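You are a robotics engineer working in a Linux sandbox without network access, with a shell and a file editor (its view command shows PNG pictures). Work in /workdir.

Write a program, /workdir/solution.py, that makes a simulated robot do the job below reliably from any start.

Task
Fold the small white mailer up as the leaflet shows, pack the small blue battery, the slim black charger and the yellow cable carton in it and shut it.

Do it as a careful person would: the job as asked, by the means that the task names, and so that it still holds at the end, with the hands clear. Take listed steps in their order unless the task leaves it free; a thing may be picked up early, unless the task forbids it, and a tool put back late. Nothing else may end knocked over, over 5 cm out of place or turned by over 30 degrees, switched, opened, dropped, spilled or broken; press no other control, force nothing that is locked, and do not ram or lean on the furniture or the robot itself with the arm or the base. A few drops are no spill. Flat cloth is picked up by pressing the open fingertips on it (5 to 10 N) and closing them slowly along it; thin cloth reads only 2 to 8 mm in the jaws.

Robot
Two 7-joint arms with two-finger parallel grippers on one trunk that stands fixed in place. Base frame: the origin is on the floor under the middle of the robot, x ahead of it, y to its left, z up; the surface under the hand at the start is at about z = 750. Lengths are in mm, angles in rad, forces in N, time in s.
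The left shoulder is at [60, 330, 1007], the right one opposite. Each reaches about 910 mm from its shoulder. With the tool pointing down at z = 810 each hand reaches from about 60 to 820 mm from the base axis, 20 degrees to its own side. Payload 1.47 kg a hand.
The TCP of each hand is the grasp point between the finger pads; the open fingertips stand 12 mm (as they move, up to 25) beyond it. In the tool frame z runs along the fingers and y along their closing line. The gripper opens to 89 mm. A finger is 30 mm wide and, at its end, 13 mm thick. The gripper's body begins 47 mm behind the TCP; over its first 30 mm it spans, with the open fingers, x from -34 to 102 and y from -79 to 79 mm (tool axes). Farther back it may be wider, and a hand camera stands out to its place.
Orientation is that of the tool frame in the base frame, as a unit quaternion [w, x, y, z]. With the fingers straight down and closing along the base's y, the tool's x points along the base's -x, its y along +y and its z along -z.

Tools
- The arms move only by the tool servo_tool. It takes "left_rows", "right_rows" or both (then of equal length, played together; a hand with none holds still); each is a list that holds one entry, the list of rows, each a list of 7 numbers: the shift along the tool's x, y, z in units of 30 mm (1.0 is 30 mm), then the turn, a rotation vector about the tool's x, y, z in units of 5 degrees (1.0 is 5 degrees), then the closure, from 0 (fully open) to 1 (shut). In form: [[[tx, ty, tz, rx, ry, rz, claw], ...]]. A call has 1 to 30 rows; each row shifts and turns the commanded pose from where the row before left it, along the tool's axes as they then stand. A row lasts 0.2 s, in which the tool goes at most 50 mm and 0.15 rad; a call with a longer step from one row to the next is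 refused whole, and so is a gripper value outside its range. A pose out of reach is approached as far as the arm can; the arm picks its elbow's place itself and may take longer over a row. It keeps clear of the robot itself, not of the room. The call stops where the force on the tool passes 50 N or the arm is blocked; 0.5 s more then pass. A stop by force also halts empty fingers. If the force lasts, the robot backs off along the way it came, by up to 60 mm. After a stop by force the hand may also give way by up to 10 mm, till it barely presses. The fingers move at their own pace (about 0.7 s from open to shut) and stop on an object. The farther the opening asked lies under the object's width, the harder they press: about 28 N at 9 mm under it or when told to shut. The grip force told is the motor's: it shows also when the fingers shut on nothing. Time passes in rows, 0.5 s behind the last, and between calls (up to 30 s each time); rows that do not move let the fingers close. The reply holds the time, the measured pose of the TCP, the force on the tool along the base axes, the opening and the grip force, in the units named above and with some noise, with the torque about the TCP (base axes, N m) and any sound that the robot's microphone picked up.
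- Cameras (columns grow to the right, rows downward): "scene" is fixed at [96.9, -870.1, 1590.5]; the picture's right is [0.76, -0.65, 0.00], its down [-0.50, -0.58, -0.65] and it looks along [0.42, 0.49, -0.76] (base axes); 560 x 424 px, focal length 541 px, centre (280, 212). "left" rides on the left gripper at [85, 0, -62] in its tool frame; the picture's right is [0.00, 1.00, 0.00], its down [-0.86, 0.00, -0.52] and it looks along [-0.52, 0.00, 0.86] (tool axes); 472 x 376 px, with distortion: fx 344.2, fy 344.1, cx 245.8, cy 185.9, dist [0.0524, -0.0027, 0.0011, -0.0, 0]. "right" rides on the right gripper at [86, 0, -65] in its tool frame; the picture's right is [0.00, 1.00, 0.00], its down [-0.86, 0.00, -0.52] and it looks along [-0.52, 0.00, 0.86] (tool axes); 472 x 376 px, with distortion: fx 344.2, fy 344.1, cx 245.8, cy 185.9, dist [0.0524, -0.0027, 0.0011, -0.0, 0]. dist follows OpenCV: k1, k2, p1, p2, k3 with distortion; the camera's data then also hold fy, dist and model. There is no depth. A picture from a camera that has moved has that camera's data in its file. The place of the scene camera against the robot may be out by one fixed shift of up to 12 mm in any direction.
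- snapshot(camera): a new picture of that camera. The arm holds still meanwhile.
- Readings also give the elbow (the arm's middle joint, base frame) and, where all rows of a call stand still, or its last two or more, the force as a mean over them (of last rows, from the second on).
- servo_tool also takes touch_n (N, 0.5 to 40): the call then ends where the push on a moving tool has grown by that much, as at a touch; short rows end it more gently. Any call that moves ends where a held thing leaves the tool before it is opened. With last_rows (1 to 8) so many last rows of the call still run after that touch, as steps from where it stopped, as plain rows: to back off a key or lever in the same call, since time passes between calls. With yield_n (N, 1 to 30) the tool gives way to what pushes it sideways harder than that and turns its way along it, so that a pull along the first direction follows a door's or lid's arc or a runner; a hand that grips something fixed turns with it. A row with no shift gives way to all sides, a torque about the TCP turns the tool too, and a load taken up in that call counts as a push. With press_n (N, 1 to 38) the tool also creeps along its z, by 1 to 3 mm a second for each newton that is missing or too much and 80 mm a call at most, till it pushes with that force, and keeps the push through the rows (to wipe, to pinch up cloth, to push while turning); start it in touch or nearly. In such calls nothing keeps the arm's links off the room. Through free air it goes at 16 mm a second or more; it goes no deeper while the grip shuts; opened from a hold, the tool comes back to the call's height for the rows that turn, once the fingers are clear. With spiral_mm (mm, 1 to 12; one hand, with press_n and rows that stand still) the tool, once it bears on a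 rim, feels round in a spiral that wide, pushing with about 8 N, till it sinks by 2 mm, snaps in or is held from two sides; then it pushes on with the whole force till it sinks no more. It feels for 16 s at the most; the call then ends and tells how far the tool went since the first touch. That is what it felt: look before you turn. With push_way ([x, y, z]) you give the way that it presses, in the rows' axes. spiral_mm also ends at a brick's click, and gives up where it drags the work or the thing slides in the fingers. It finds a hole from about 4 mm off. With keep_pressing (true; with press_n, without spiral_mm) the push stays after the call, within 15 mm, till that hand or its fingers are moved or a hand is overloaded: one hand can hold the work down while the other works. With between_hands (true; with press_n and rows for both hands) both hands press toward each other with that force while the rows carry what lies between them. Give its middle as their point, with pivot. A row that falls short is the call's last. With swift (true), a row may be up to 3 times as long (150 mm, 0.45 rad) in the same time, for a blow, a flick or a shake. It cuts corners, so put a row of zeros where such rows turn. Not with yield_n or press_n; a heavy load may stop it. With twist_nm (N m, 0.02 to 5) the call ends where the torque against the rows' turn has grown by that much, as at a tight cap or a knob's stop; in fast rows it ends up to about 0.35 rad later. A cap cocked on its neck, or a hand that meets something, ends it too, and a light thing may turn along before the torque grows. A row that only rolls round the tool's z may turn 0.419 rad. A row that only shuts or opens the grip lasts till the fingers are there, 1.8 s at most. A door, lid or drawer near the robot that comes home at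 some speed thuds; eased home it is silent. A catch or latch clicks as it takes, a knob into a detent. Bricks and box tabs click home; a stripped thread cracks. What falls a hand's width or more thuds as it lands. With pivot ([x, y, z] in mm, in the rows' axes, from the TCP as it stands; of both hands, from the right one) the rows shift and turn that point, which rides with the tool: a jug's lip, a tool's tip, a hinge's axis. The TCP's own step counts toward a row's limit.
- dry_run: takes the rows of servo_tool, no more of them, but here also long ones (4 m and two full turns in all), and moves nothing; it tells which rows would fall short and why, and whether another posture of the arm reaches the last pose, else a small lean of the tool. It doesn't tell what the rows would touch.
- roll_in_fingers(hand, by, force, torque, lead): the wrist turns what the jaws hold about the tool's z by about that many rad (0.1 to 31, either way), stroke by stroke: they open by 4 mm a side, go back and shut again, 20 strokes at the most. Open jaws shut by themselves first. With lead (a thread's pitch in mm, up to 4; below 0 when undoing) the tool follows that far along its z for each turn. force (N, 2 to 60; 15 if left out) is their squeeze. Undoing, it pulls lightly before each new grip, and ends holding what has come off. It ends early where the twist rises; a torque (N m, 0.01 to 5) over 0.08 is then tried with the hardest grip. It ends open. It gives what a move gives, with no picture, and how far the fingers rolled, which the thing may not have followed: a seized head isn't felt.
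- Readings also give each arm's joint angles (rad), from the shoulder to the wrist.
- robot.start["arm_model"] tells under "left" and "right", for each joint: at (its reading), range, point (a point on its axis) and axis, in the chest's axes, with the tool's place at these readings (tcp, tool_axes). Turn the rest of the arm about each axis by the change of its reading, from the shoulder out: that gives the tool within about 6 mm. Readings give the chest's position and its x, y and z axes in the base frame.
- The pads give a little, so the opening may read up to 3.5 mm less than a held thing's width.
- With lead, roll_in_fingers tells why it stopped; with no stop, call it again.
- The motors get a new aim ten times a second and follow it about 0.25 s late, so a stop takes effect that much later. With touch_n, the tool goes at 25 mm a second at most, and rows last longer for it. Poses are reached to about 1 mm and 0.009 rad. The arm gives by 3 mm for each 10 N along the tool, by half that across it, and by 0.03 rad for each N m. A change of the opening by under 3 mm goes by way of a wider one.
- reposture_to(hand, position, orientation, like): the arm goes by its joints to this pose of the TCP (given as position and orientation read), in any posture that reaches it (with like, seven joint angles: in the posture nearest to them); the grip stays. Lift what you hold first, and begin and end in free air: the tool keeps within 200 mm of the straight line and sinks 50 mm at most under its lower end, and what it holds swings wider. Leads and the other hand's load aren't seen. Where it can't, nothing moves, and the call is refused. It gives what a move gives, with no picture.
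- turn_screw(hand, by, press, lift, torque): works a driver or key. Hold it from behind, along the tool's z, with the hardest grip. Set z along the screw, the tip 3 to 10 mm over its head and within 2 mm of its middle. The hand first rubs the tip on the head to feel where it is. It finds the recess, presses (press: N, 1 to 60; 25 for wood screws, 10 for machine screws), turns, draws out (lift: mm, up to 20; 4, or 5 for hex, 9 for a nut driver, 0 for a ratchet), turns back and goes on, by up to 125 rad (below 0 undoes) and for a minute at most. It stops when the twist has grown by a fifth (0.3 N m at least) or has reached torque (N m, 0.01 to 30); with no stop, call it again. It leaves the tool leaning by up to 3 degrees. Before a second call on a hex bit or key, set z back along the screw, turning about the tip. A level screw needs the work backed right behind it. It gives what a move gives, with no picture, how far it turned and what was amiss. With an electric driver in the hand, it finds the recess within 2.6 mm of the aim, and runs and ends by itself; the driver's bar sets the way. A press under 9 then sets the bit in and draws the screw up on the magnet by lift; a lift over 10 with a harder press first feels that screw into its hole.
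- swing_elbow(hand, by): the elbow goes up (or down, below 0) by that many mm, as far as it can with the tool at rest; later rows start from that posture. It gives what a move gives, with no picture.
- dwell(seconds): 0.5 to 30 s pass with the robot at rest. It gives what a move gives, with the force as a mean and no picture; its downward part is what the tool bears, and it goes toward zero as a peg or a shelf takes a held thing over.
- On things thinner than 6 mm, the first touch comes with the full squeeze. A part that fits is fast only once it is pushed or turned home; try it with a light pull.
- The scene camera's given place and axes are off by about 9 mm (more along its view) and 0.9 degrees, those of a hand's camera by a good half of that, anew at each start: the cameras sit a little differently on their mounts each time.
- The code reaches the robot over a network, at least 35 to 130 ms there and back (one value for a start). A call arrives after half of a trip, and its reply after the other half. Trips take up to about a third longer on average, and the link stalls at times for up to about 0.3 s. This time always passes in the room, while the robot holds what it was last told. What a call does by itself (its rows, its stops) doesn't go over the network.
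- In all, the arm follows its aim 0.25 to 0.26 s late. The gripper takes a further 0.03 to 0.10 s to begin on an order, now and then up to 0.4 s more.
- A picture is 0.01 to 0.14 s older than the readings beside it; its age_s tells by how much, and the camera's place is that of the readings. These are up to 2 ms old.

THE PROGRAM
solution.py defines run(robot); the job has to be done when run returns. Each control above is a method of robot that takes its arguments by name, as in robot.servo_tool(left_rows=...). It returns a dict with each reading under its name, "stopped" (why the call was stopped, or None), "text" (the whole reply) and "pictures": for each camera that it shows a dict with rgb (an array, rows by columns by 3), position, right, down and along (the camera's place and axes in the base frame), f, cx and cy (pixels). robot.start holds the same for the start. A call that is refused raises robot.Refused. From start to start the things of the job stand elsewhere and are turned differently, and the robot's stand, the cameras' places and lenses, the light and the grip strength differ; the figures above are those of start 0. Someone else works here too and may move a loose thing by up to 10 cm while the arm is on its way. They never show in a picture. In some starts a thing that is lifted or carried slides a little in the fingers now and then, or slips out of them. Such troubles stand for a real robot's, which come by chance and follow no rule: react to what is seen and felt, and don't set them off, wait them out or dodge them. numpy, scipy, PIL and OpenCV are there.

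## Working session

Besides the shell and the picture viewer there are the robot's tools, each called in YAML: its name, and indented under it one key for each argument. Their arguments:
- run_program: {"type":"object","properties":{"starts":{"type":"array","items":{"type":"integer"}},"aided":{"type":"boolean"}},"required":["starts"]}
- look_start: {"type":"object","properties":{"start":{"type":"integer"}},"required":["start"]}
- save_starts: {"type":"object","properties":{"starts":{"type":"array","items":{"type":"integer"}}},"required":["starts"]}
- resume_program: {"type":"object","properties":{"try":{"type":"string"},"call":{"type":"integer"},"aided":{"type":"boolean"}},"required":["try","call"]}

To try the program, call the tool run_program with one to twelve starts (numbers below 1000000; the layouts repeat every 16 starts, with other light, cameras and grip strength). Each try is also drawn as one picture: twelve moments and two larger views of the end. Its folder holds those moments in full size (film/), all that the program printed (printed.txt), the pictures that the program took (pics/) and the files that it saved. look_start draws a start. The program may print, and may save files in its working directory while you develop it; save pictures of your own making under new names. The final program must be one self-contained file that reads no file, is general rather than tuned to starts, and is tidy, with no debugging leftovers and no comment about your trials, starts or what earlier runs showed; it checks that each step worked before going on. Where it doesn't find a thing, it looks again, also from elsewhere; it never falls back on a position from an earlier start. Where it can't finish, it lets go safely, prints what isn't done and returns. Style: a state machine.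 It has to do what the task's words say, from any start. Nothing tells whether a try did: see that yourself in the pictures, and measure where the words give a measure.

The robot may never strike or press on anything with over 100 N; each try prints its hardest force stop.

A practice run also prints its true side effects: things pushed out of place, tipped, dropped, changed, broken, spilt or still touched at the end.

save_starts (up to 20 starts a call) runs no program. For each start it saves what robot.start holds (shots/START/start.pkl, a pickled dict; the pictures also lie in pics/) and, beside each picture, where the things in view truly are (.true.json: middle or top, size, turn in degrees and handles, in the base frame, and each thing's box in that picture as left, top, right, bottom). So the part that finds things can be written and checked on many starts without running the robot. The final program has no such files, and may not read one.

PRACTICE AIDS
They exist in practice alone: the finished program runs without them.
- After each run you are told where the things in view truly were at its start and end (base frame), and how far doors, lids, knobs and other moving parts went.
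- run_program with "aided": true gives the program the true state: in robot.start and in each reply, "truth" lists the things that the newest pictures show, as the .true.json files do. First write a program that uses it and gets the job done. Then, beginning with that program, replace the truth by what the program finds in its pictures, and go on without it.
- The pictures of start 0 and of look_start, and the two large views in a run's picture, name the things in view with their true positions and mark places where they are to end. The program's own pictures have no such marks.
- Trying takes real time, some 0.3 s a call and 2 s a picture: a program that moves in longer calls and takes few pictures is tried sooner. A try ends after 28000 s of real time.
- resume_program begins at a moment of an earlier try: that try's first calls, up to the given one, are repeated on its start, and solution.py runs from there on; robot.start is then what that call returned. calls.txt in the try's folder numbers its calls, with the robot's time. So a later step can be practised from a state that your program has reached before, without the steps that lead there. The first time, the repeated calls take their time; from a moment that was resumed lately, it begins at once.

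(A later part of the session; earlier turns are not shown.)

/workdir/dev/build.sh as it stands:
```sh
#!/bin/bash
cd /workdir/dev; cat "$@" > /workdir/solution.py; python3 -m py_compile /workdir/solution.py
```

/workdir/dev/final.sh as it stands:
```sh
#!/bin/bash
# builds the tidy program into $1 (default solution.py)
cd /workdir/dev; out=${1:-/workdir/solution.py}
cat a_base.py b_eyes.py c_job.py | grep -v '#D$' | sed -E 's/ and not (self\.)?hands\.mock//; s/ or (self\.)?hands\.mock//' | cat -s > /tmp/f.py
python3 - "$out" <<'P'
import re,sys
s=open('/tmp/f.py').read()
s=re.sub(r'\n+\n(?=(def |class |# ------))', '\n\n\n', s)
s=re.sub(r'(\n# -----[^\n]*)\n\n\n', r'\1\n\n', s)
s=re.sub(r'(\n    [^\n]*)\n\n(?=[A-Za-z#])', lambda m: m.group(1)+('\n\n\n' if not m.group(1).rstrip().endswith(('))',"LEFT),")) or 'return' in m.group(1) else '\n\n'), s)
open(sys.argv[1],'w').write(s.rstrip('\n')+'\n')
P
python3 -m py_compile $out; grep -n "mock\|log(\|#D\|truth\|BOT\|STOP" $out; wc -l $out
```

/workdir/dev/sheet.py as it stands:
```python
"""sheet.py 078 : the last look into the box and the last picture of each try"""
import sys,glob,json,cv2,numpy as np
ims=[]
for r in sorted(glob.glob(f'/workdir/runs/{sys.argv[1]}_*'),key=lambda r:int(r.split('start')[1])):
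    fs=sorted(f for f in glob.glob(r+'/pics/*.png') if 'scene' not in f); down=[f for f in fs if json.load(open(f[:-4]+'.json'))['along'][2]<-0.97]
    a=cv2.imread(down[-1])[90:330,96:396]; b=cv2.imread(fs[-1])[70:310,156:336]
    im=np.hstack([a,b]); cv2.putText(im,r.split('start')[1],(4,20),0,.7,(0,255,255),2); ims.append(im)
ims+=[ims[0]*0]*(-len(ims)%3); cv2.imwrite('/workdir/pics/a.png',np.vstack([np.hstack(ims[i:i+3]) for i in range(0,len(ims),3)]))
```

run_program:
  starts: [256]
  aided: true

```text
start 256: the program ran to its end; ended at 62 s after 22 calls; force stops 0; side effects: none; picture: runs/108_start256/film.png
truly, at the start (base frame, mm): small white mailer middle [433.0, -15.0, 751.0], turned -122.0 degrees; small blue battery middle [664.0, 162.0, 759.0], turned 31.0 degrees; small white mailer inside top [436.0, -17.0, 753.0], turned -122.0 degrees; slim black charger middle [604.0, -228.0, 758.0], turned -109.0 degrees; yellow cable carton middle [686.0, -320.0, 758.0], turned 59.0 degrees; small white mailer left front ear middle [420.0, 120.0, 751.0], turned to -0.0 degrees (shut 90.0, open 0.0); small white mailer left outer wall middle [496.0, 87.0, 751.0], turned to -0.0 degrees (shut 90.0, open 0.0); small white mailer left wall top middle [515.0, 117.0, 751.0], turned to -0.0 degrees (shut 90.0, open 0.0); small white mailer left inner wall middle [533.0, 146.0, 751.0], turned to -0.0 degrees (shut 90.0, open 0.0); small white mailer front wall middle [362.0, 29.0, 751.0], turned to 0.0 degrees (shut 90.0, open 0.0); small white mailer left back ear middle [559.0, 33.0, 751.0], turned to 0.0 degrees (shut 90.0, open 0.0); small white mailer right lid wing middle [519.0, -186.0, 751.0], turned to 0.0 degrees (shut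 90.0, open 0.0); small white mailer right back ear middle [445.0, -149.0, 751.0], turned to 0.0 degrees (shut 90.0, open 0.0); small white mailer back wall middle [503.0, -59.0, 751.0], turned to -0.0 degrees (shut 90.0, open 0.0); small white mailer right inner wall middle [333.0, -175.0, 751.0], turned to -0.0 degrees (shut 90.0, open 0.0); small white mailer right wall top middle [351.0, -146.0, 751.0], turned to -0.0 degrees (shut 90.0, open 0.0)
truly, at the end (base frame, mm): small white mailer middle [433.0, -15.0, 751.0], turned -122.0 degrees; small blue battery middle [664.0, 162.0, 759.0], turned 31.0 degrees; small white mailer inside top [436.0, -17.0, 753.0], turned -122.0 degrees; slim black charger middle [604.0, -228.0, 758.0], turned -109.0 degrees; yellow cable carton middle [686.0, -320.0, 758.0], turned 59.0 degrees; small white mailer left front ear middle [420.0, 120.0, 751.0], turned to -0.0 degrees (shut 90.0, open 0.0); small white mailer right inner wall middle [333.0, -175.0, 751.0], turned to -0.0 degrees (shut 90.0, open 0.0); small white mailer right wall top middle [351.0, -146.0, 751.0], turned to -0.0 degrees (shut 90.0, open 0.0); small white mailer right back ear middle [445.0, -149.0, 751.0], turned to 0.0 degrees (shut 90.0, open 0.0); small white mailer right outer wall middle [369.0, -116.0, 751.0], turned to -0.0 degrees (shut 90.0, open 0.0); small white mailer left wall top middle [515.0, 117.0, 751.0], turned to -0.0 degrees (shut 90.0, open 0.0); small white mailer right lid wing middle [519.0, -186.0, 751.0], turned to 0.0 degrees (shut 90.0, open 0.0); small white mailer left outer wall middle [496.0, 87.0, 751.0], turned to -0.0 degrees (shut 90.0, open 0.0); small white mailer left inner wall middle [533.0, 146.0, 751.0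], turned to -0.0 degrees (shut 90.0, open 0.0); small white mailer front wall middle [362.0, 29.0, 751.0], turned to 0.0 degrees (shut 90.0, open 0.0); small white mailer right front ear middle [306.0, -63.0, 751.0], turned to -0.0 degrees (shut 90.0, open 0.0)
truly, parts that move: small white mailer left front ear turns from 90 (shut) to 0 (open) degrees: -0 at the start, -0 to -0 on the way, -0 at the end; small white mailer left outer wall turns from 90 (shut) to 0 (open) degrees: -0 at the start, -0 to -0 on the way, -0 at the end; small white mailer left wall top turns from 90 (shut) to 0 (open) degrees: -0 at the start, -0 to -0 on the way, -0 at the end; small white mailer left inner wall turns from 90 (shut) to 0 (open) degrees: -0 at the start, -0 to -0 on the way, -0 at the end; small white mailer front wall turns from 90 (shut) to 0 (open) degrees: 0 at the start, 0 to 0 on the way, 0 at the end; small white mailer left back ear turns from 90 (shut) to 0 (open) degrees: 0 at the start, 0 to 0 on the way, 0 at the end; small white mailer right lid wing turns from 90 (shut) to 0 (open) degrees: 0 at the start, 0 to 0 on the way, 0 at the end; small white mailer right back ear turns from 90 (shut) to 0 (open) degrees: 0 at the start, 0 to 0 on the way, 0 at the end
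parked t10.1 [ 390. -257. 1020.] [ 0.17 -0.48  0.04  2.34  0.02  1.28 -2.59] [ 0. -0.  0.]
on t15.8 [460. -56. 823.] [ 0.44  0.18 -0.    2.48  2.04  0.66 -2.61] [ 0. -0. -0.]
dragged t19.2 [ 360. -230.  824.] [ 0.12 -0.2  -0.29  2.92  1.49  0.87 -2.63] [-0.  0.  0.]
retreat t22.0 [ 316. -326. 1011.] [-0.57 -0.77 -0.19  2.76  0.78  1.5  -2.04] [ 1.  1. -0.]
risen t22.0 [ 316. -326. 1011.] [-0.57 -0.77 -0.19  2.76  0.78  1.5  -2.04] [ 1.  1. -0.]
parked t25.7 [ 389. -256. 1019.] [-0.23 -0.52  0.37  2.34  0.19  1.3  -2.76] [-0. -0.  1.]
on t31.4 [460. -53. 821.] [-0.05  0.21  0.5   2.47  2.06  0.57 -2.69] [-1. -0. -0.]
dragged t35.2 [ 344. -262.  819.] [-0.44 -0.19  0.1   2.94  1.39  1.   -2.68] [ 0. -0.  0.]
retreat t37.6 [ 301. -356. 1010.] [-0.78 -0.7  -0.14  2.71  0.74  1.62 -2.17] [-0.  0.  0.]
risen t37.6 [ 301. -356. 1010.] [-0.78 -0.7  -0.14  2.71  0.74  1.62 -2.17] [-0.  0.  0.]
parked t42.0 [ 390. -257. 1019.] [ 0.24 -0.48 -0.01  2.34 -0.01  1.28 -2.56] [ 1.  0. -0.]
on t49.0 [459. -56. 820.] [ 0.52  0.18 -0.09  2.49  2.07  0.67 -2.62] [-0.  0. -0.]
the arm stopped (out of reach) ["right hand out of reach, approached as far as the arm can: row 12 (row 12: the arm would meet the robot's body; short by 7.0 mm and 0.0 rad)"]
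retreat t52.8 [ 354. -187.  823.] [ 0.31 -0.22 -0.28  2.95  1.71  0.79 -2.66] [0. 0. 0.]
risen t58.6 [ 364. -169.  994.] [-0.12 -0.52  0.52  2.39  0.26  1.23 -0.9 ] [ 0. -0. -0.]
parked t61.9 [ 390. -255. 1020.] [ 0.13 -0.48  0.08  2.34  0.04  1.28 -2.61] [-0.  0.  1.]
```

```bash
cd /workdir && cp dev/final_v7.py solution.py && diff dev/c_job_v7.py dev/c_job.py; cat dev/mockall.sh
```

```text
205c205,209
<             hands.travel({hand: [back, moved(back, 0, 0, max(0., OVER_LID - back.p[2]))]})
---
>             try:
>                 hands.travel({hand: [back, moved(back, 0, 0, max(0., OVER_LID - back.p[2]))]})
>             except Trouble:   # an arm that is folded too tightly to draw back gains room as the hand stands up
>                 upright = way._replace(p=vec(*hands.tip(hand)[:2], OVER_LID), R=grip(lean_and_camera(way.R)[1]))
>                 hands.move(hand, upright, step=20, turn=0.08)
949,950c953,963
<         shut = self.within(self.loose[thing], grasp)
<         self.hands.move(hand, slow(moved(shut, 0, 0, 30), 2), *clenched(descent(shut)[::-1]))
---
>         """Brings the held thing in from the table's far edge, as far as there is room, and then up."""
>         start, mailer = self.loose[thing], open_mailer(self.hands.frame)
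> 
>         def free(place):
>             return place.x > self.edge + 240 and self.room(hand, thing, place, grasp) > 10 \
>                 and min(distances(place.origin[None], cuboid)[0] for cuboid in mailer) > 90
> 
>         inward = [start._replace(x=start.x - distance) for distance in range(30, 151, 30)]
>         shut, *_, over = (self.within(place, grasp) for place in (start, start, *itertools.takewhile(free, inward)))
>         log('   inward', round(norm(shut.p - over.p))) #D
>         self.hands.move(hand, slow(moved(shut, 0, 0, 25), 2), moved(over, 0, 0, 30), *clenched(descent(over)[::-1]))
#!/bin/bash
# usage: [STOP=..] mockall.sh starts...
cd /workdir; printf '%s\n' "$@" | xargs -P2 -I{} sh -c 'OMP_NUM_THREADS=1 OPENBLAS_NUM_THREADS=1 python3 dev/mock.py {} > /tmp/m{}.txt 2>&1'
for n in "$@"; do echo "--- $n"; grep -v "^The mailer" /tmp/m$n.txt | grep -vE "^[0-9]+ fold_front_wall (over|down) t[0-9]+ hh-?[0-9]+$|132 t[0-9]+ l:tf/body4$" | cut -c1-140; done
```

```bash
cd /workdir && sed -n 880,1010p dev/c_job.py
```

```text
        self.land(hand, way, 8, above=12)
        shift = (goal.origin - self.loose[thing].origin) @ hands.frame.axes
        hands.move(hand, hands.aim(hand, shift), step=8)
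        hands.say('dragged', [hand]) #D
        hands.move(hand, hands.aim(hand, 15 * Z, rows=2), *clenched(descent(hands.aim(hand))[::-1]))
        self.loose[thing] = goal._replace(yaw=self.loose[thing].yaw)

    def drag_clear(self, hand, thing):
        """Frees a thing that is too far off or hemmed in.  If the mailer is in the way, it is held aside meanwhile."""
        place, mailer = self.loose[thing], self.hands.frame
        if min(distances(place.origin[None], cuboid)[0] for cuboid in open_mailer(mailer)) > 30:
            self.drag(hand, thing, self.free_places(hand, thing, mailer))
            return
        self.hold(OTHER[hand])
        self.park(hand)
        aside = self.home._replace(y=self.home.y + 140 * SIDE[hand])
        goals = self.free_places(hand, thing, aside)
        self.shift_to(aside)
        try:
            self.drag(hand, thing, goals)
        finally:
            self.rise(hand)
            self.shift_to(self.home)
        self.release()
        self.park(OTHER[hand])

    def grasps(self, hand, thing):
        return abs(self.hands.width(hand) - thing.width + 1) < 4 or self.hands.mock

    def check_grasp(self, hand, thing):
        if not self.grasps(hand, thing):
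            raise Trouble(f'the {thing.name} is not in the fingers')

    def pick(self, hand, thing):
        """Grasps a thing.  Returns the grasp in the frame of the place where it lay."""
        hands = self.hands
        if self.best_grasp(hand, thing, self.loose[thing])[0] < 5:
            self.drag_clear(hand, thing)
        margin, grasp = self.best_grasp(hand, thing, self.loose[thing])
        log('grasp', thing.name, round(margin), round(heading((self.loose[thing].axes @ grasp.R)[:, 0]))) #D
        if margin < -5:
            raise Trouble(f'there is no room to grasp the {thing.name}')
        way = self.approach(hand, thing, grasp)
        hands.move(hand, drawn_back(way, 22))
        if hands.move(hand, way, step=5, touch_n=4):
            raise Trouble(f'the fingers met the top of the {thing.name}')
        grasp = tip_at(grasp.p + grasp.R[:, 2] * tip_length(grasp.claw), grasp.R, thing.width)._replace(claw=1.)
        shut = self.within(self.loose[thing], grasp)
        hands.move(hand, slow(shut, 3), slow(shut, 2))
        hands.say('gripped', [hand]) #D
        self.check_grasp(hand, thing)
        return grasp

    def lay_flat(self, thing):
        """Tilts a thing that stands on its edge, to the side with more room, until it lies down by itself."""
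        hand = self.hand_for(thing)
        grasp = moved(self.pick(hand, thing), 0, 0, 3)
        tilted = max((turned(grasp, side * thing.width / 2 * X, rot(Y, 38 * side)) for side in (-1, 1)),
                     key=lambda way: self.room(hand, thing, self.loose[thing], way))
        self.hands.move(hand, *(self.within(self.loose[thing], way) for way in (grasp, slow(tilted, 8))))
        self.hands.say('tilted', [hand]) #D
        self.rise(hand)

    def locate(self, thing):
        """Searches for a thing.  If it has fallen and stands on its edge, it is laid flat."""
        shapes, self.handled = on_edge(thing) if self.handled is thing else [], None
        self.seek_things(*shapes)
        for shape in shapes:
            if shape in self.loose:
                self.lay_flat(shape)
                self.seek_things()

    def lift(self, hand, thing, grasp):
        """Brings the held thing in from the table's far edge, as far as there is room, and then up."""
        start, mailer = self.loose[thing], open_mailer(self.hands.frame)

        def free(place):
            return place.x > self.edge + 240 and self.room(hand, thing, place, grasp) > 10 \
                and min(distances(place.origin[None], cuboid)[0] for cuboid in mailer) > 90

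        inward = [start._replace(x=start.x - distance) for distance in range(30, 151, 30)]
        shut, *_, over = (self.within(place, grasp) for place in (start, start, *itertools.takewhile(free, inward)))
        log('   inward', round(norm(shut.p - over.p))) #D
        self.hands.move(hand, slow(moved(shut, 0, 0, 25), 2), moved(over, 0, 0, 30), *clenched(descent(over)[::-1]))
        self.check_grasp(hand, thing)

    def put_back(self, hand, thing, grasp):
        hands, shut = self.hands, self.within(self.loose[thing], grasp)
        hands.travel({hand: [hands.risen(hand, OVER_LID), *clenched(descent(shut)), drawn_back(shut, 25)]})
        hands.move(hand, shut, step=5, touch_n=3)

    def look_inside(self, hand):
        """Looks straight down into the mailer."""
        way = viewing((0, 35, 10), grip(270, 90, 20), 360)
        self.hands.travel({hand: [way._replace(claw=self.hands.claw[hand])]})
        return self.look(hand)

    def put(self, hand, thing, u, push):
        """Sets the held thing down in the mailer at `u`, and pushes it on to one side."""
        hands, R = self.hands, grip(270, 270, 10)

        def at(u, z, width, rows=1):
            return tip_at((u, 3, z), R, width, rows)

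        def held(z):
            return at(u, z, thing.width)._replace(claw=1.)

        before = hands.frame
        if self.look_inside(hand)[1] < 8:   # the held thing hides much, so only a clear change counts
            hands.frame = before
        self.check_grasp(hand, thing)
        # For the thing that goes between the others, the fingers stay above these.
        low = thing.height - 10 + CARD if push else CHARGER.height + CARD + 4.5
        hands.move(hand, moved(held(OVER_LID), 0, -25, 0), held(130), held(90))
        hands.move(hand, held(low), step=5, touch_n=4)
        hands.say('down', [hand]) #D
        height = max(low, hands.tip(hand)[2])
        if height > 48:
            raise Trouble(f'something is in the way of the {thing.name}')
        ways = [at(u, height, thing.width + 8, 4), at(u, max(height, 30), thing.width + 8, 2)]
        if push and height < low + 10:
            inner, last = u - push * (thing.width / 2 + 15), push * (60.5 - thing.width)
            ways += [at(inner, 30, 0, 3), at(inner, 12, 0, 2), at(last, 12, 0, 6), at(last - 6 * push, 14, 0)]
        hands.move(hand, *ways, drawn_back(slow(ways[-1], 2), 90),
                   moved(drawn_back(ways[-1], 90), 0, -10, OVER_LID - 100))

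    def pack(self, thing, u, push):
        self.release()
        if thing not in self.loose:
            self.locate(thing)
        hand, self.handled = self.hand_for(thing), thing
```

```bash
cd /workdir && dev/build.sh a_base.py b_eyes.py c_job.py && time dev/mockall.sh 0 1 4 5 2>&1 | tail -60; cp dev/final_v7.py /tmp/v7.py
```

```text
--- 0
calls 294 t 568 swings 43 max j1,j3 {'left': [57.0, 112.0, 165.0], 'right': [80.0, 87.0, 163.0]}
126 raise_side turned t239 l:tf/knuckle5
156 raise_side turned t297 r:tf/knuckle5
157 roll_over opened t300 rj7=-175
182 drag dragged t343 ITEM6
211 lift  t403 ITEM8
224 lift  t435 ITEM2
--- 1
calls 278 t 560 swings 25 max j1,j3 {'left': [49.0, 60.0, 152.0], 'right': [76.0, 54.0, 149.0]}
22 fold_front_wall  t44 hh5
119 raise_side turned t234 l:tf/knuckle5
148 raise_side turned t292 r:tf/knuckle5
173 drag dragged t338 ITEM7
213 lift  t427 ITEM2
--- 4
calls 283 t 560 swings 36 max j1,j3 {'left': [63.0, 101.0, 166.0], 'right': [60.0, 36.0, 165.0]}
23 fold_front_wall  t51 hh5
78 pinch  t144 j4=2.90
131 raise_side turned t250 l:tf/knuckle5
132 roll_over opened t253 lj7=-175
160 raise_side turned t308 r:tf/knuckle5
183 lift  t352 ITEM5
196 drag dragged t381 ITEM7
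215 lift  t428 ITEM2
--- 5
calls 270 t 540 swings 37 max j1,j3 {'left': [99.0, 100.0, 159.0], 'right': [71.0, 113.0, 159.0]}
22 fold_front_wall  t45 hh5
117 raise_side turned t232 l:tf/knuckle5
146 raise_side turned t290 r:tf/knuckle5
171 drag dragged t337 ITEM7
188 lift  t377 ITEM5
201 lift  t408 ITEM2
real	2m23.671s
user	4m44.908s
sys	0m0.402s
```

```bash
cd /workdir && grep -n "BATTERY\|CHARGER =\|CARTON =" dev/a_base.py dev/b_eyes.py | head -5; grep -n "def room" -A22 dev/c_job.py; grep -n "def free_places" -A26 dev/c_job.py; grep -n "self.edge" dev/c_job.py | head
```

```text
dev/b_eyes.py:57:BATTERY = Thing('small blue battery', 'blue', 55., 71., 19., 42.)
dev/b_eyes.py:58:CHARGER = Thing('slim black charger', 'black', 36., 56., 16., 10.)
dev/b_eyes.py:59:CARTON = Thing('yellow cable carton', 'yellow', 40., 75., 16., 12.)
782:    def room(self, hand, thing, place, way):
783-        """The least margin of a hand that comes down to a thing, and of its arm."""
784-        obstacles, path = self.obstacles(thing, place, self.hands.frame), [*descent(way), way]
785-        margins = [clearance(place.world(way.p), place.axes @ way.R, FULL_OPENING * (1 - way.claw), obstacles)
786-                   for way in path]
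787-        (high, _), (low, arm) = (self.ease(hand, place, way) for way in path[::2])
788-        forearm = min(distances(np.linspace(*arm[:2], 9), cuboid).min() for cuboid in open_mailer(self.hands.frame))
789-        return min(*margins, high, low, forearm - 50)
790-
791-    def best_grasp(self, hand, thing, place):
792-        """The margin and the pose of the better grasp across a thing's width."""
793-        ways = [tip_at((0, 0, thing.height - 10), grip(camera, camera, 10), thing.width + 24) for camera in (90, 270)]
794-        return max(((self.room(hand, thing, place, way), way) for way in ways), key=lambda option: option[0])
795-
796-    def park(self, *hands):
797-        """Takes hands to their own sides, higher than the lid."""
798-        self.travel({hand: [mirrored(self.hands.risen(hand, 150), SIDE[hand]),
799-                            tip_at((220, 10, OVER_LID), grip(250))] for hand in hands})
800-
801-    def seek_things(self, *shapes):
802-        """Finds the things that are not packed yet.  Other shapes than the flat ones can be allowed."""
803-        shapes += tuple(thing for thing in (BATTERY, CHARGER, CARTON) if thing not in self.packed)
804-        self.park(*HANDS)
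847:    def free_places(self, hand, thing, mailer):
848-        """Rated places where a thing can be grasped, and to which the way is free with the mailer standing as given."""
849-        start, goals = self.loose[thing], []
850-        obstacles = self.obstacles(thing, start, mailer)
851-        for distance, azimuth in itertools.product((45, 85, 125, 165, 205), range(60, 301, 20)):
852-            path = start.origin + np.linspace(0.25, 1, 4)[:, None] * distance * flat(azimuth)
853-            goal = Frame(*path[-1, :2], start.yaw)
854-            margin = min(min(distances(path, cuboid).min() for cuboid in obstacles) - thing.length / 2, 15)
855-            if margin > -10 and goal.x > self.edge + 60:
856-                goals.append((min(margin, self.best_grasp(hand, thing, goal)[0]) - distance / 20, goal))
857-        if not goals:
858-            raise Trouble(f'the {thing.name} is hemmed in')
859-        return top_rated(goals, 12)
860-
861-    def plan_drag(self, hand, thing, goals):
862-        """Chooses a goal and a pose on top of a thing for which the arm has room.  To reach far, the hand leans far."""
863-        def rating(place, lean, way):
864-            margin = self.room(hand, thing, place, way)
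865-            return min(3 * margin, margin / 2, 10) - lean / 4
866-
867-        poses = [(lean, corner((0, 0, thing.height), grip(azimuth + 180 * (lean > 30), azimuth, lean), -Z))
868-                 for lean in range(15, 66, 10) for azimuth in range(0, 360, 15)]
869-        poses = top_rated([(rating(self.loose[thing], *pose), *pose) for pose in poses], 10)
870-        options = [(merit + min(first, rating(goal, lean, way)), goal, way)
871-                   for merit, goal in goals for first, lean, way in poses]
872-        return max(options, key=lambda option: option[0])[1:]
873-
160:        self.edge = None     # the x of the table's front edge
250:        first = self.edge is None
267:                self.edge = self.eyes.table_edge(views, place.x - 80)
269:            self.hands.seen(place, angles, share, place); log('edge', self.edge, {h: np.round(m, 1).tolist() for h, m in self.eyes.mount.items()}) #D
270:            if share > 0.68 and self.edge:
273:                x = max(self.edge + 70, 350.)
278:        self.edge = None if first else self.edge
343:            place = place._replace(y=place.y + max(0., place.x - self.edge - 110))
778:        beyond = [(BASE, (max(self.edge + 455, place.x + 35), -far, 0), (far, far, 130)),
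779:                  (BASE, (self.edge + 200, -far, 0), (far, self.fence[thing.name], 270))]
```

```bash
cd /workdir && dev/final.sh && awk 'length>120' solution.py && python3 dev/lint.py solution.py; cp solution.py dev/final_v8.py; cp dev/c_job.py dev/c_job_v8.py; wc -l solution.py; python3 -c "import ast;ast.parse(open('solution.py').read())"; grep -n "log(\|mock\|#D" solution.py | head; python3 dev/sheet.py 107
```

```text
1882 /workdir/solution.py
1882 solution.py
```

run_program:
  starts: [260,272,252,253,257,258,259,261,262,264,265,267]

```text
start 260: the program ran to its end; ended at 713 s after 345 calls; force stops 0; side effects: none; picture: runs/109_start260/film.png
truly, at the start (base frame, mm): small white mailer middle [515.0, 186.0, 751.0], turned 159.0 degrees; small blue battery middle [636.0, 347.0, 759.0], turned -174.0 degrees; small white mailer inside top [513.0, 182.0, 753.0], turned 159.0 degrees; slim black charger middle [627.0, -95.0, 758.0], turned -134.0 degrees; yellow cable carton middle [627.0, -180.0, 758.0], turned -80.0 degrees; small white mailer tuck flap middle [427.0, -40.0, 751.0], turned to -0.0 degrees (shut 90.0, open 0.0); small white mailer lid middle [455.0, 33.0, 751.0], turned to -0.0 degrees (shut 90.0, open 0.0); small white mailer left lid wing middle [549.0, -3.0, 751.0], turned to 0.0 degrees (shut 90.0, open 0.0); small white mailer right lid wing middle [362.0, 69.0, 751.0], turned to 0.0 degrees (shut 90.0, open 0.0); small white mailer back wall middle [485.0, 108.0, 751.0], turned to -0.0 degrees (shut 90.0, open 0.0); small white mailer left back ear middle [586.0, 71.0, 751.0], turned to 0.0 degrees (shut 90.0, open 0.0); small white mailer right outer wall middle [403.0, 229.0, 751.0],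 turned to -0.0 degrees (shut 90.0, open 0.0); small white mailer right wall top middle [370.0, 242.0, 751.0], turned to -0.0 degrees (shut 90.0, open 0.0); small white mailer right back ear middle [385.0, 149.0, 751.0], turned to 0.0 degrees (shut 90.0, open 0.0); small white mailer right inner wall middle [339.0, 254.0, 751.0], turned to -0.0 degrees (shut 90.0, open 0.0); small white mailer right front ear middle [444.0, 301.0, 751.0], turned to -0.0 degrees (shut 90.0, open 0.0)
truly, at the end (base frame, mm): small white mailer left wall top middle [379.0, 178.0, 814.0], turned to 90.5 degrees (shut 90.0, open 0.0); small white mailer left outer wall middle [379.0, 181.0, 783.0], turned to 89.5 degrees (shut 90.0, open 0.0); small white mailer left lid wing middle [381.0, 169.0, 789.0], turned to 90.8 degrees (shut 90.0, open 0.0); small white mailer left inner wall middle [379.0, 174.0, 784.0], turned to 88.8 degrees (shut 90.0, open 0.0); small white mailer left front ear middle [347.0, 178.0, 784.0], turned to 89.4 degrees (shut 90.0, open 0.0); small white mailer right wall top middle [376.0, 7.0, 814.0], turned to 91.7 degrees (shut 90.0, open 0.0); small white mailer lid middle [379.0, 93.0, 812.0], turned to 92.7 degrees (shut 90.0, open 0.0); small white mailer right outer wall middle [376.0, 4.0, 783.0], turned to 89.5 degrees (shut 90.0, open 0.0); small white mailer right lid wing middle [379.0, 16.0, 789.0], turned to 90.4 degrees (shut 90.0, open 0.0); small white mailer right inner wall middle [376.0, 11.0, 784.0], turned to 87.7 degrees (shut 90.0, open 0.0); small white mailer right front ear middle [344.0, 8.0, 784.0], turned to 89.4 degrees (shut 90.0, open 0.0); small white mailer back wall middle [429.0, 92.0, 783.0], turned to 90.0 degrees (shut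 90.0, open 0.0); small white mailer tuck flap middle [329.0, 93.0, 782.0], turned to 86.6 degrees (shut 90.0, open 0.0); small white mailer front wall middle [323.0, 94.0, 783.0], turned to 84.1 degrees (shut 90.0, open 0.0); mailer leaflet middle [588.0, -470.0, 883.0], turned -91.0 degrees
truly, parts that move: small white mailer tuck flap turns from 90 (shut) to 0 (open) degrees: -0 at the start, -0.9 to 110.6 on the way, 86.6 at the end; small white mailer lid turns from 90 (shut) to 0 (open) degrees: -0 at the start, -6.4 to 94.1 on the way, 92.7 at the end; small white mailer left lid wing turns from 90 (shut) to 0 (open) degrees: 0 at the start, 0 to 172 on the way, 90.8 at the end; small white mailer right lid wing turns from 90 (shut) to 0 (open) degrees: 0 at the start, 0 to 172 on the way, 90.4 at the end; small white mailer back wall turns from 90 (shut) to 0 (open) degrees: -0 at the start, -0 to 152.1 on the way, 90 at the end; small white mailer left back ear turns from 90 (shut) to 0 (open) degrees: 0 at the start, -38.6 to 172 on the way, 89.4 at the end; small white mailer right outer wall turns from 90 (shut) to 0 (open) degrees: -0 at the start, -0 to 90.8 on the way, 89.5 at the end; small white mailer right wall top turns from 90 (shut) to 0 (open) degrees: -0 at the start, -1 to 95.5 on the way, 91.7 at the end
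The mailer is folded, packed and shut.

start 272: the program ran to its end; ended at 701 s after 345 calls; force stops 0; side effects: none; picture: runs/109_start272/film.png
truly, at the start (base frame, mm): small white mailer middle [433.0, -15.0, 751.0], turned -122.0 degrees; small blue battery middle [664.0, 162.0, 759.0], turned 31.0 degrees; small white mailer inside top [436.0, -17.0, 753.0], turned -122.0 degrees; slim black charger middle [604.0, -228.0, 758.0], turned -109.0 degrees; yellow cable carton middle [686.0, -320.0, 758.0], turned 59.0 degrees; small white mailer right inner wall middle [333.0, -175.0, 751.0], turned to -0.0 degrees (shut 90.0, open 0.0); small white mailer right wall top middle [351.0, -146.0, 751.0], turned to -0.0 degrees (shut 90.0, open 0.0); small white mailer left front ear middle [420.0, 120.0, 751.0], turned to -0.0 degrees (shut 90.0, open 0.0); small white mailer right back ear middle [445.0, -149.0, 751.0], turned to 0.0 degrees (shut 90.0, open 0.0); small white mailer front wall middle [362.0, 29.0, 751.0], turned to 0.0 degrees (shut 90.0, open 0.0); small white mailer right outer wall middle [369.0, -116.0, 751.0], turned to -0.0 degrees (shut 90.0, open 0.0); small white mailer right lid wing middle [519.0, -186.0, 751.0], turned to 0.0 degrees (shut 90.0, open 0.0); small white mailer left outer wall middle [496.0, 87.0, 751.0], turned to -0.0 degrees (shut 90.0, open 0.0); small white mailer left wall top middle [515.0, 117.0, 751.0], turned to -0.0 degrees (shut 90.0, open 0.0); small white mailer left inner wall middle [533.0, 146.0, 751.0], turned to -0.0 degrees (shut 90.0, open 0.0); small white mailer right front ear middle [306.0, -63.0, 751.0], turned to -0.0 degrees (shut 90.0, open 0.0)
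truly, at the end (base frame, mm): small white mailer left wall top middle [379.0, 49.0, 815.0], turned to 90.0 degrees (shut 90.0, open 0.0); small white mailer left outer wall middle [380.0, 52.0, 783.0], turned to 89.5 degrees (shut 90.0, open 0.0); small white mailer left lid wing middle [383.0, 41.0, 789.0], turned to 90.2 degrees (shut 90.0, open 0.0); small white mailer left inner wall middle [379.0, 45.0, 784.0], turned to 89.3 degrees (shut 90.0, open 0.0); small white mailer left front ear middle [348.0, 49.0, 784.0], turned to 89.4 degrees (shut 90.0, open 0.0); small white mailer right wall top middle [379.0, -122.0, 814.0], turned to 92.6 degrees (shut 90.0, open 0.0); small white mailer lid middle [381.0, -36.0, 812.0], turned to 93.3 degrees (shut 90.0, open 0.0); small white mailer right outer wall middle [379.0, -125.0, 783.0], turned to 89.5 degrees (shut 90.0, open 0.0); small white mailer right lid wing middle [382.0, -113.0, 789.0], turned to 90.4 degrees (shut 90.0, open 0.0); small white mailer right front ear middle [347.0, -121.0, 784.0], turned to 89.4 degrees (shut 90.0, open 0.0); small white mailer right inner wall middle [379.0, -118.0, 784.0], turned to 86.8 degrees (shut 90.0, open 0.0); small white mailer back wall middle [431.0, -37.0, 783.0], turned to 89.4 degrees (shut 90.0, open 0.0); small white mailer tuck flap middle [331.0, -36.0, 782.0], turned to 86.0 degrees (shut 90.0, open 0.0); small white mailer front wall middle [325.0, -36.0, 783.0], turned to 84.5 degrees (shut 90.0, open 0.0); mailer leaflet middle [590.0, -623.0, 883.0], turned -96.0 degrees
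truly, parts that move: small white mailer right inner wall turns from 90 (shut) to 0 (open) degrees: -0 at the start, -0.1 to 100.8 on the way, 86.8 at the end; small white mailer right wall top turns from 90 (shut) to 0 (open) degrees: -0 at the start, -1.1 to 96 on the way, 92.6 at the end; small white mailer left front ear turns from 90 (shut) to 0 (open) degrees: -0 at the start, -0.1 to 172 on the way, 89.4 at the end; small white mailer right back ear turns from 90 (shut) to 0 (open) degrees: 0 at the start, -44.2 to 172 on the way, 89.4 at the end; small white mailer front wall turns from 90 (shut) to 0 (open) degrees: 0 at the start, 0 to 131.9 on the way, 84.5 at the end; small white mailer right outer wall turns from 90 (shut) to 0 (open) degrees: -0 at the start, -0.2 to 90.7 on the way, 89.5 at the end; small white mailer right lid wing turns from 90 (shut) to 0 (open) degrees: 0 at the start, 0 to 172 on the way, 90.4 at the end; small white mailer left outer wall turns from 90 (shut) to 0 (open) degrees: -0 at the start, -0 to 90.6 on the way, 89.5 at the end
The mailer is folded, packed and shut.

start 252: the program ran to its end; ended at 686 s after 340 calls; force stops 0; side effects: none; picture: runs/109_start252/film.png
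truly, at the start (base frame, mm): small white mailer middle [432.0, 64.0, 751.0], turned -77.0 degrees; small blue battery middle [669.0, 242.0, 759.0], turned 46.0 degrees; small white mailer inside top [436.0, 65.0, 753.0], turned -77.0 degrees; slim black charger middle [610.0, -81.0, 758.0], turned 92.0 degrees; yellow cable carton middle [590.0, -194.0, 758.0], turned -111.0 degrees; small white mailer left outer wall middle [405.0, 181.0, 751.0], turned to -0.0 degrees (shut 90.0, open 0.0); small white mailer left wall top middle [398.0, 215.0, 751.0], turned to -0.0 degrees (shut 90.0, open 0.0); small white mailer left back ear middle [488.0, 187.0, 751.0], turned to 0.0 degrees (shut 90.0, open 0.0); small white mailer left inner wall middle [390.0, 248.0, 751.0], turned to -0.0 degrees (shut 90.0, open 0.0); small white mailer left front ear middle [329.0, 151.0, 751.0], turned to -0.0 degrees (shut 90.0, open 0.0); small white mailer back wall middle [513.0, 82.0, 751.0], turned to -0.0 degrees (shut 90.0, open 0.0); small white mailer left lid wing middle [570.0, 198.0, 751.0], turned to 0.0 degrees (shut 90.0, open 0.0); small white mailer front wall middle [351.0, 45.0, 751.0], turned to 0.0 degrees (shut 90.0, open 0.0); small white mailer lid middle [592.0, 100.0, 751.0], turned to -0.0 degrees (shut 90.0, open 0.0); small white mailer right front ear middle [376.0, -59.0, 751.0], turned to -0.0 degrees (shut 90.0, open 0.0); small white mailer right inner wall middle [474.0, -120.0, 751.0], turned to -0.0 degrees (shut 90.0, open 0.0)
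truly, at the end (base frame, mm): small white mailer left wall top middle [395.0, 131.0, 815.0], turned to 87.4 degrees (shut 90.0, open 0.0); small white mailer left outer wall middle [395.0, 134.0, 783.0], turned to 89.5 degrees (shut 90.0, open 0.0); small white mailer left lid wing middle [399.0, 122.0, 789.0], turned to 90.2 degrees (shut 90.0, open 0.0); small white mailer left inner wall middle [395.0, 127.0, 784.0], turned to 92.0 degrees (shut 90.0, open 0.0); small white mailer left front ear middle [363.0, 131.0, 784.0], turned to 89.4 degrees (shut 90.0, open 0.0); small white mailer right wall top middle [394.0, -40.0, 814.0], turned to 93.3 degrees (shut 90.0, open 0.0); small white mailer lid middle [397.0, 46.0, 812.0], turned to 93.8 degrees (shut 90.0, open 0.0); small white mailer right outer wall middle [394.0, -43.0, 783.0], turned to 89.5 degrees (shut 90.0, open 0.0); small white mailer right lid wing middle [398.0, -31.0, 789.0], turned to 90.7 degrees (shut 90.0, open 0.0); small white mailer right front ear middle [362.0, -39.0, 784.0], turned to 89.4 degrees (shut 90.0, open 0.0); small white mailer right inner wall middle [394.0, -36.0, 783.0], turned to 86.0 degrees (shut 90.0, open 0.0); small white mailer right back ear middle [423.0, -40.0, 782.0], turned to 89.4 degrees (shut 90.0, open 0.0); small white mailer back wall middle [447.0, 45.0, 783.0], turned to 88.8 degrees (shut 90.0, open 0.0); small white mailer tuck flap middle [347.0, 46.0, 782.0], turned to 85.4 degrees (shut 90.0, open 0.0); small white mailer front wall middle [340.0, 46.0, 783.0], turned to 84.5 degrees (shut 90.0, open 0.0); mailer leaflet middle [653.0, -492.0, 883.0], turned -98.0 degrees
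truly, parts that move: small white mailer left outer wall turns from 90 (shut) to 0 (open) degrees: -0 at the start, -0 to 90.7 on the way, 89.5 at the end; small white mailer left wall top turns from 90 (shut) to 0 (open) degrees: -0 at the start, -0 to 95.2 on the way, 87.4 at the end; small white mailer left back ear turns from 90 (shut) to 0 (open) degrees: 0 at the start, -37.7 to 172 on the way, 89.4 at the end; small white mailer left inner wall turns from 90 (shut) to 0 (open) degrees: -0 at the start, -0 to 101.5 on the way, 92 at the end; small white mailer left front ear turns from 90 (shut) to 0 (open) degrees: -0 at the start, -37 to 172 on the way, 89.4 at the end; small white mailer back wall turns from 90 (shut) to 0 (open) degrees: -0 at the start, -0 to 151.7 on the way, 88.8 at the end; small white mailer left lid wing turns from 90 (shut) to 0 (open) degrees: 0 at the start, 0 to 172 on the way, 90.2 at the end; small white mailer front wall turns from 90 (shut) to 0 (open) degrees: 0 at the start, 0 to 149.9 on the way, 84.5 at the end
The mailer is folded, packed and shut.

start 253: the program ran to its end; ended at 719 s after 359 calls; force stops 0; side effects: none; picture: runs/109_start253/film.png
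truly, at the start (base frame, mm): small white mailer middle [457.0, -38.0, 751.0], turned 162.0 degrees; small blue battery middle [528.0, 151.0, 759.0], turned 45.0 degrees; small white mailer inside top [456.0, -41.0, 753.0], turned 162.0 degrees; slim black charger middle [645.0, -216.0, 758.0], turned -44.0 degrees; yellow cable carton middle [636.0, -340.0, 758.0], turned -56.0 degrees; small white mailer right front ear middle [380.0, 73.0, 751.0], turned to -0.0 degrees (shut 90.0, open 0.0); small white mailer front wall middle [482.0, 41.0, 751.0], turned to 0.0 degrees (shut 90.0, open 0.0); small white mailer right outer wall middle [343.0, -1.0, 751.0], turned to -0.0 degrees (shut 90.0, open 0.0); small white mailer right wall top middle [310.0, 9.0, 751.0], turned to -0.0 degrees (shut 90.0, open 0.0); small white mailer left front ear middle [585.0, 8.0, 751.0], turned to -0.0 degrees (shut 90.0, open 0.0); small white mailer right inner wall middle [277.0, 19.0, 751.0], turned to -0.0 degrees (shut 90.0, open 0.0); small white mailer lid middle [408.0, -194.0, 751.0], turned to -0.0 degrees (shut 90.0, open 0.0); small white mailer tuck flap middle [384.0, -268.0, 751.0], turned to -0.0 degrees (shut 90.0, open 0.0); small white mailer left lid wing middle [503.0, -225.0, 751.0], turned to 0.0 degrees (shut 90.0, open 0.0); small white mailer right lid wing middle [312.0, -164.0, 751.0], turned to 0.0 degrees (shut 90.0, open 0.0); small white mailer back wall middle [432.0, -117.0, 751.0], turned to -0.0 degrees (shut 90.0, open 0.0)
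truly, at the end (base frame, mm): small white mailer left wall top middle [381.0, 42.0, 814.0], turned to 90.6 degrees (shut 90.0, open 0.0); small white mailer left outer wall middle [381.0, 46.0, 783.0], turned to 89.6 degrees (shut 90.0, open 0.0); small white mailer left lid wing middle [383.0, 34.0, 789.0], turned to 90.4 degrees (shut 90.0, open 0.0); small white mailer left inner wall middle [381.0, 38.0, 784.0], turned to 88.8 degrees (shut 90.0, open 0.0); small white mailer left front ear middle [349.0, 42.0, 784.0], turned to 89.4 degrees (shut 90.0, open 0.0); small white mailer right wall top middle [380.0, -128.0, 814.0], turned to 91.5 degrees (shut 90.0, open 0.0); small white mailer lid middle [382.0, -43.0, 812.0], turned to 92.3 degrees (shut 90.0, open 0.0); small white mailer right outer wall middle [380.0, -131.0, 783.0], turned to 89.6 degrees (shut 90.0, open 0.0); small white mailer right lid wing middle [383.0, -120.0, 789.0], turned to 90.5 degrees (shut 90.0, open 0.0); small white mailer right front ear middle [348.0, -128.0, 784.0], turned to 89.4 degrees (shut 90.0, open 0.0); small white mailer right inner wall middle [380.0, -124.0, 784.0], turned to 87.8 degrees (shut 90.0, open 0.0); small white mailer back wall middle [432.0, -43.0, 783.0], turned to 90.3 degrees (shut 90.0, open 0.0); small white mailer tuck flap middle [332.0, -43.0, 782.0], turned to 87.0 degrees (shut 90.0, open 0.0); small white mailer front wall middle [326.0, -43.0, 783.0], turned to 84.1 degrees (shut 90.0, open 0.0); mailer leaflet middle [544.0, -620.0, 883.0], turned -90.0 degrees
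truly, parts that move: small white mailer right front ear turns from 90 (shut) to 0 (open) degrees: -0 at the start, -33.5 to 172 on the way, 89.4 at the end; small white mailer front wall turns from 90 (shut) to 0 (open) degrees: 0 at the start, 0 to 149 on the way, 84.1 at the end; small white mailer right outer wall turns from 90 (shut) to 0 (open) degrees: -0 at the start, -0.1 to 90.5 on the way, 89.6 at the end; small white mailer right wall top turns from 90 (shut) to 0 (open) degrees: -0 at the start, -1.1 to 97.5 on the way, 91.5 at the end; small white mailer left front ear turns from 90 (shut) to 0 (open) degrees: -0 at the start, -33.5 to 172 on the way, 89.4 at the end; small white mailer right inner wall turns from 90 (shut) to 0 (open) degrees: -0 at the start, -0.1 to 108.7 on the way, 87.8 at the end; small white mailer lid turns from 90 (shut) to 0 (open) degrees: -0 at the start, -6.6 to 92.6 on the way, 92.3 at the end; small white mailer tuck flap turns from 90 (shut) to 0 (open) degrees: -0 at the start, -1 to 112.4 on the way, 87 at the end
The mailer is folded, packed and shut.

start 257: the program ran to its end; ended at 919 s after 445 calls; force stops 0; side effects: none; picture: runs/109_start257/film.png
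truly, at the start (base frame, mm): small white mailer middle [592.0, -20.0, 751.0], turned 159.0 degrees; small blue battery middle [719.0, 205.0, 759.0], turned -171.0 degrees; small white mailer inside top [591.0, -24.0, 753.0], turned 159.0 degrees; slim black charger middle [636.0, -304.0, 758.0], turned 56.0 degrees; yellow cable carton middle [799.0, -206.0, 758.0], turned -159.0 degrees; small white mailer right front ear middle [521.0, 94.0, 751.0], turned to -0.0 degrees (shut 90.0, open 0.0); small white mailer right inner wall middle [416.0, 47.0, 751.0], turned to -0.0 degrees (shut 90.0, open 0.0); small white mailer right wall top middle [448.0, 35.0, 751.0], turned to -0.0 degrees (shut 90.0, open 0.0); small white mailer right outer wall middle [480.0, 22.0, 751.0], turned to -0.0 degrees (shut 90.0, open 0.0); small white mailer right back ear middle [463.0, -58.0, 751.0], turned to 0.0 degrees (shut 90.0, open 0.0); small white mailer front wall middle [622.0, 57.0, 751.0], turned to 0.0 degrees (shut 90.0, open 0.0); small white mailer right lid wing middle [440.0, -138.0, 751.0], turned to 0.0 degrees (shut 90.0, open 0.0); small white mailer back wall middle [563.0, -98.0, 751.0], turned to -0.0 degrees (shut 90.0, open 0.0); small white mailer tuck flap middle [507.0, -247.0, 751.0], turned to -0.0 degrees (shut 90.0, open 0.0); small white mailer lid middle [534.0, -174.0, 751.0], turned to -0.0 degrees (shut 90.0, open 0.0); small white mailer left front ear middle [722.0, 18.0, 751.0], turned to -0.0 degrees (shut 90.0, open 0.0)
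truly, at the end (base frame, mm): small white mailer middle [445.0, 7.0, 751.0], turned -90.0 degrees; small blue battery middle [432.0, 7.0, 762.0], turned -93.0 degrees; small white mailer inside top [449.0, 7.0, 753.0], turned -90.0 degrees; slim black charger middle [447.0, 60.0, 761.0], turned 89.0 degrees; yellow cable carton middle [441.0, -44.0, 761.0], turned -91.0 degrees; small white mailer left wall top middle [445.0, 93.0, 815.0], turned to 90.1 degrees (shut 90.0, open 0.0); small white mailer right wall top middle [444.0, -78.0, 814.0], turned to 93.5 degrees (shut 90.0, open 0.0); small white mailer left lid wing middle [442.0, 84.0, 803.0], turned to 89.8 degrees (shut 90.0, open 0.0); small white mailer right lid wing middle [441.0, -70.0, 803.0], turned to 89.8 degrees (shut 90.0, open 0.0); small white mailer left front ear middle [414.0, 93.0, 784.0], turned to 89.4 degrees (shut 90.0, open 0.0); small white mailer left outer wall middle [445.0, 96.0, 783.0], turned to 89.6 degrees (shut 90.0, open 0.0); small white mailer left inner wall middle [445.0, 89.0, 784.0], turned to 89.2 degrees (shut 90.0, open 0.0); small white mailer lid middle [446.0, 7.0, 825.0], turned to 76.3 degrees (shut 90.0, open 0.0); small white mailer right outer wall middle [444.0, -81.0, 783.0], turned to 89.6 degrees (shut 90.0, open 0.0); small white mailer right front ear middle [412.0, -78.0, 784.0], turned to 89.4 degrees (shut 90.0, open 0.0); small white mailer right inner wall middle [444.0, -74.0, 783.0], turned to 85.8 degrees (shut 90.0, open 0.0)
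truly, parts that move: small white mailer right front ear turns from 90 (shut) to 0 (open) degrees: -0 at the start, -27.9 to 172 on the way, 89.4 at the end; small white mailer right inner wall turns from 90 (shut) to 0 (open) degrees: -0 at the start, -0.2 to 103.5 on the way, 85.8 at the end; small white mailer right wall top turns from 90 (shut) to 0 (open) degrees: -0 at the start, -1 to 97 on the way, 93.5 at the end; small white mailer right outer wall turns from 90 (shut) to 0 (open) degrees: -0 at the start, -0 to 90.4 on the way, 89.6 at the end; small white mailer right back ear turns from 90 (shut) to 0 (open) degrees: 0 at the start, -49.7 to 172 on the way, 89.5 at the end; small white mailer front wall turns from 90 (shut) to 0 (open) degrees: 0 at the start, 0 to 147.4 on the way, 84.6 at the end; small white mailer right lid wing turns from 90 (shut) to 0 (open) degrees: 0 at the start, 0 to 172 on the way, 89.8 at the end; small white mailer back wall turns from 90 (shut) to 0 (open) degrees: -0 at the start, -0 to 155.1 on the way, 91.1 at the end
Trouble in "pack the charger": there was nothing under the fingers
Trouble in "shut the lid": the lid does not go down
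Trouble in "shut the lid": the flap is not in the fingers
Trouble in "shut the lid": the flap is not in the fingers
Trouble in "shut the lid": the flap is not in the fingers
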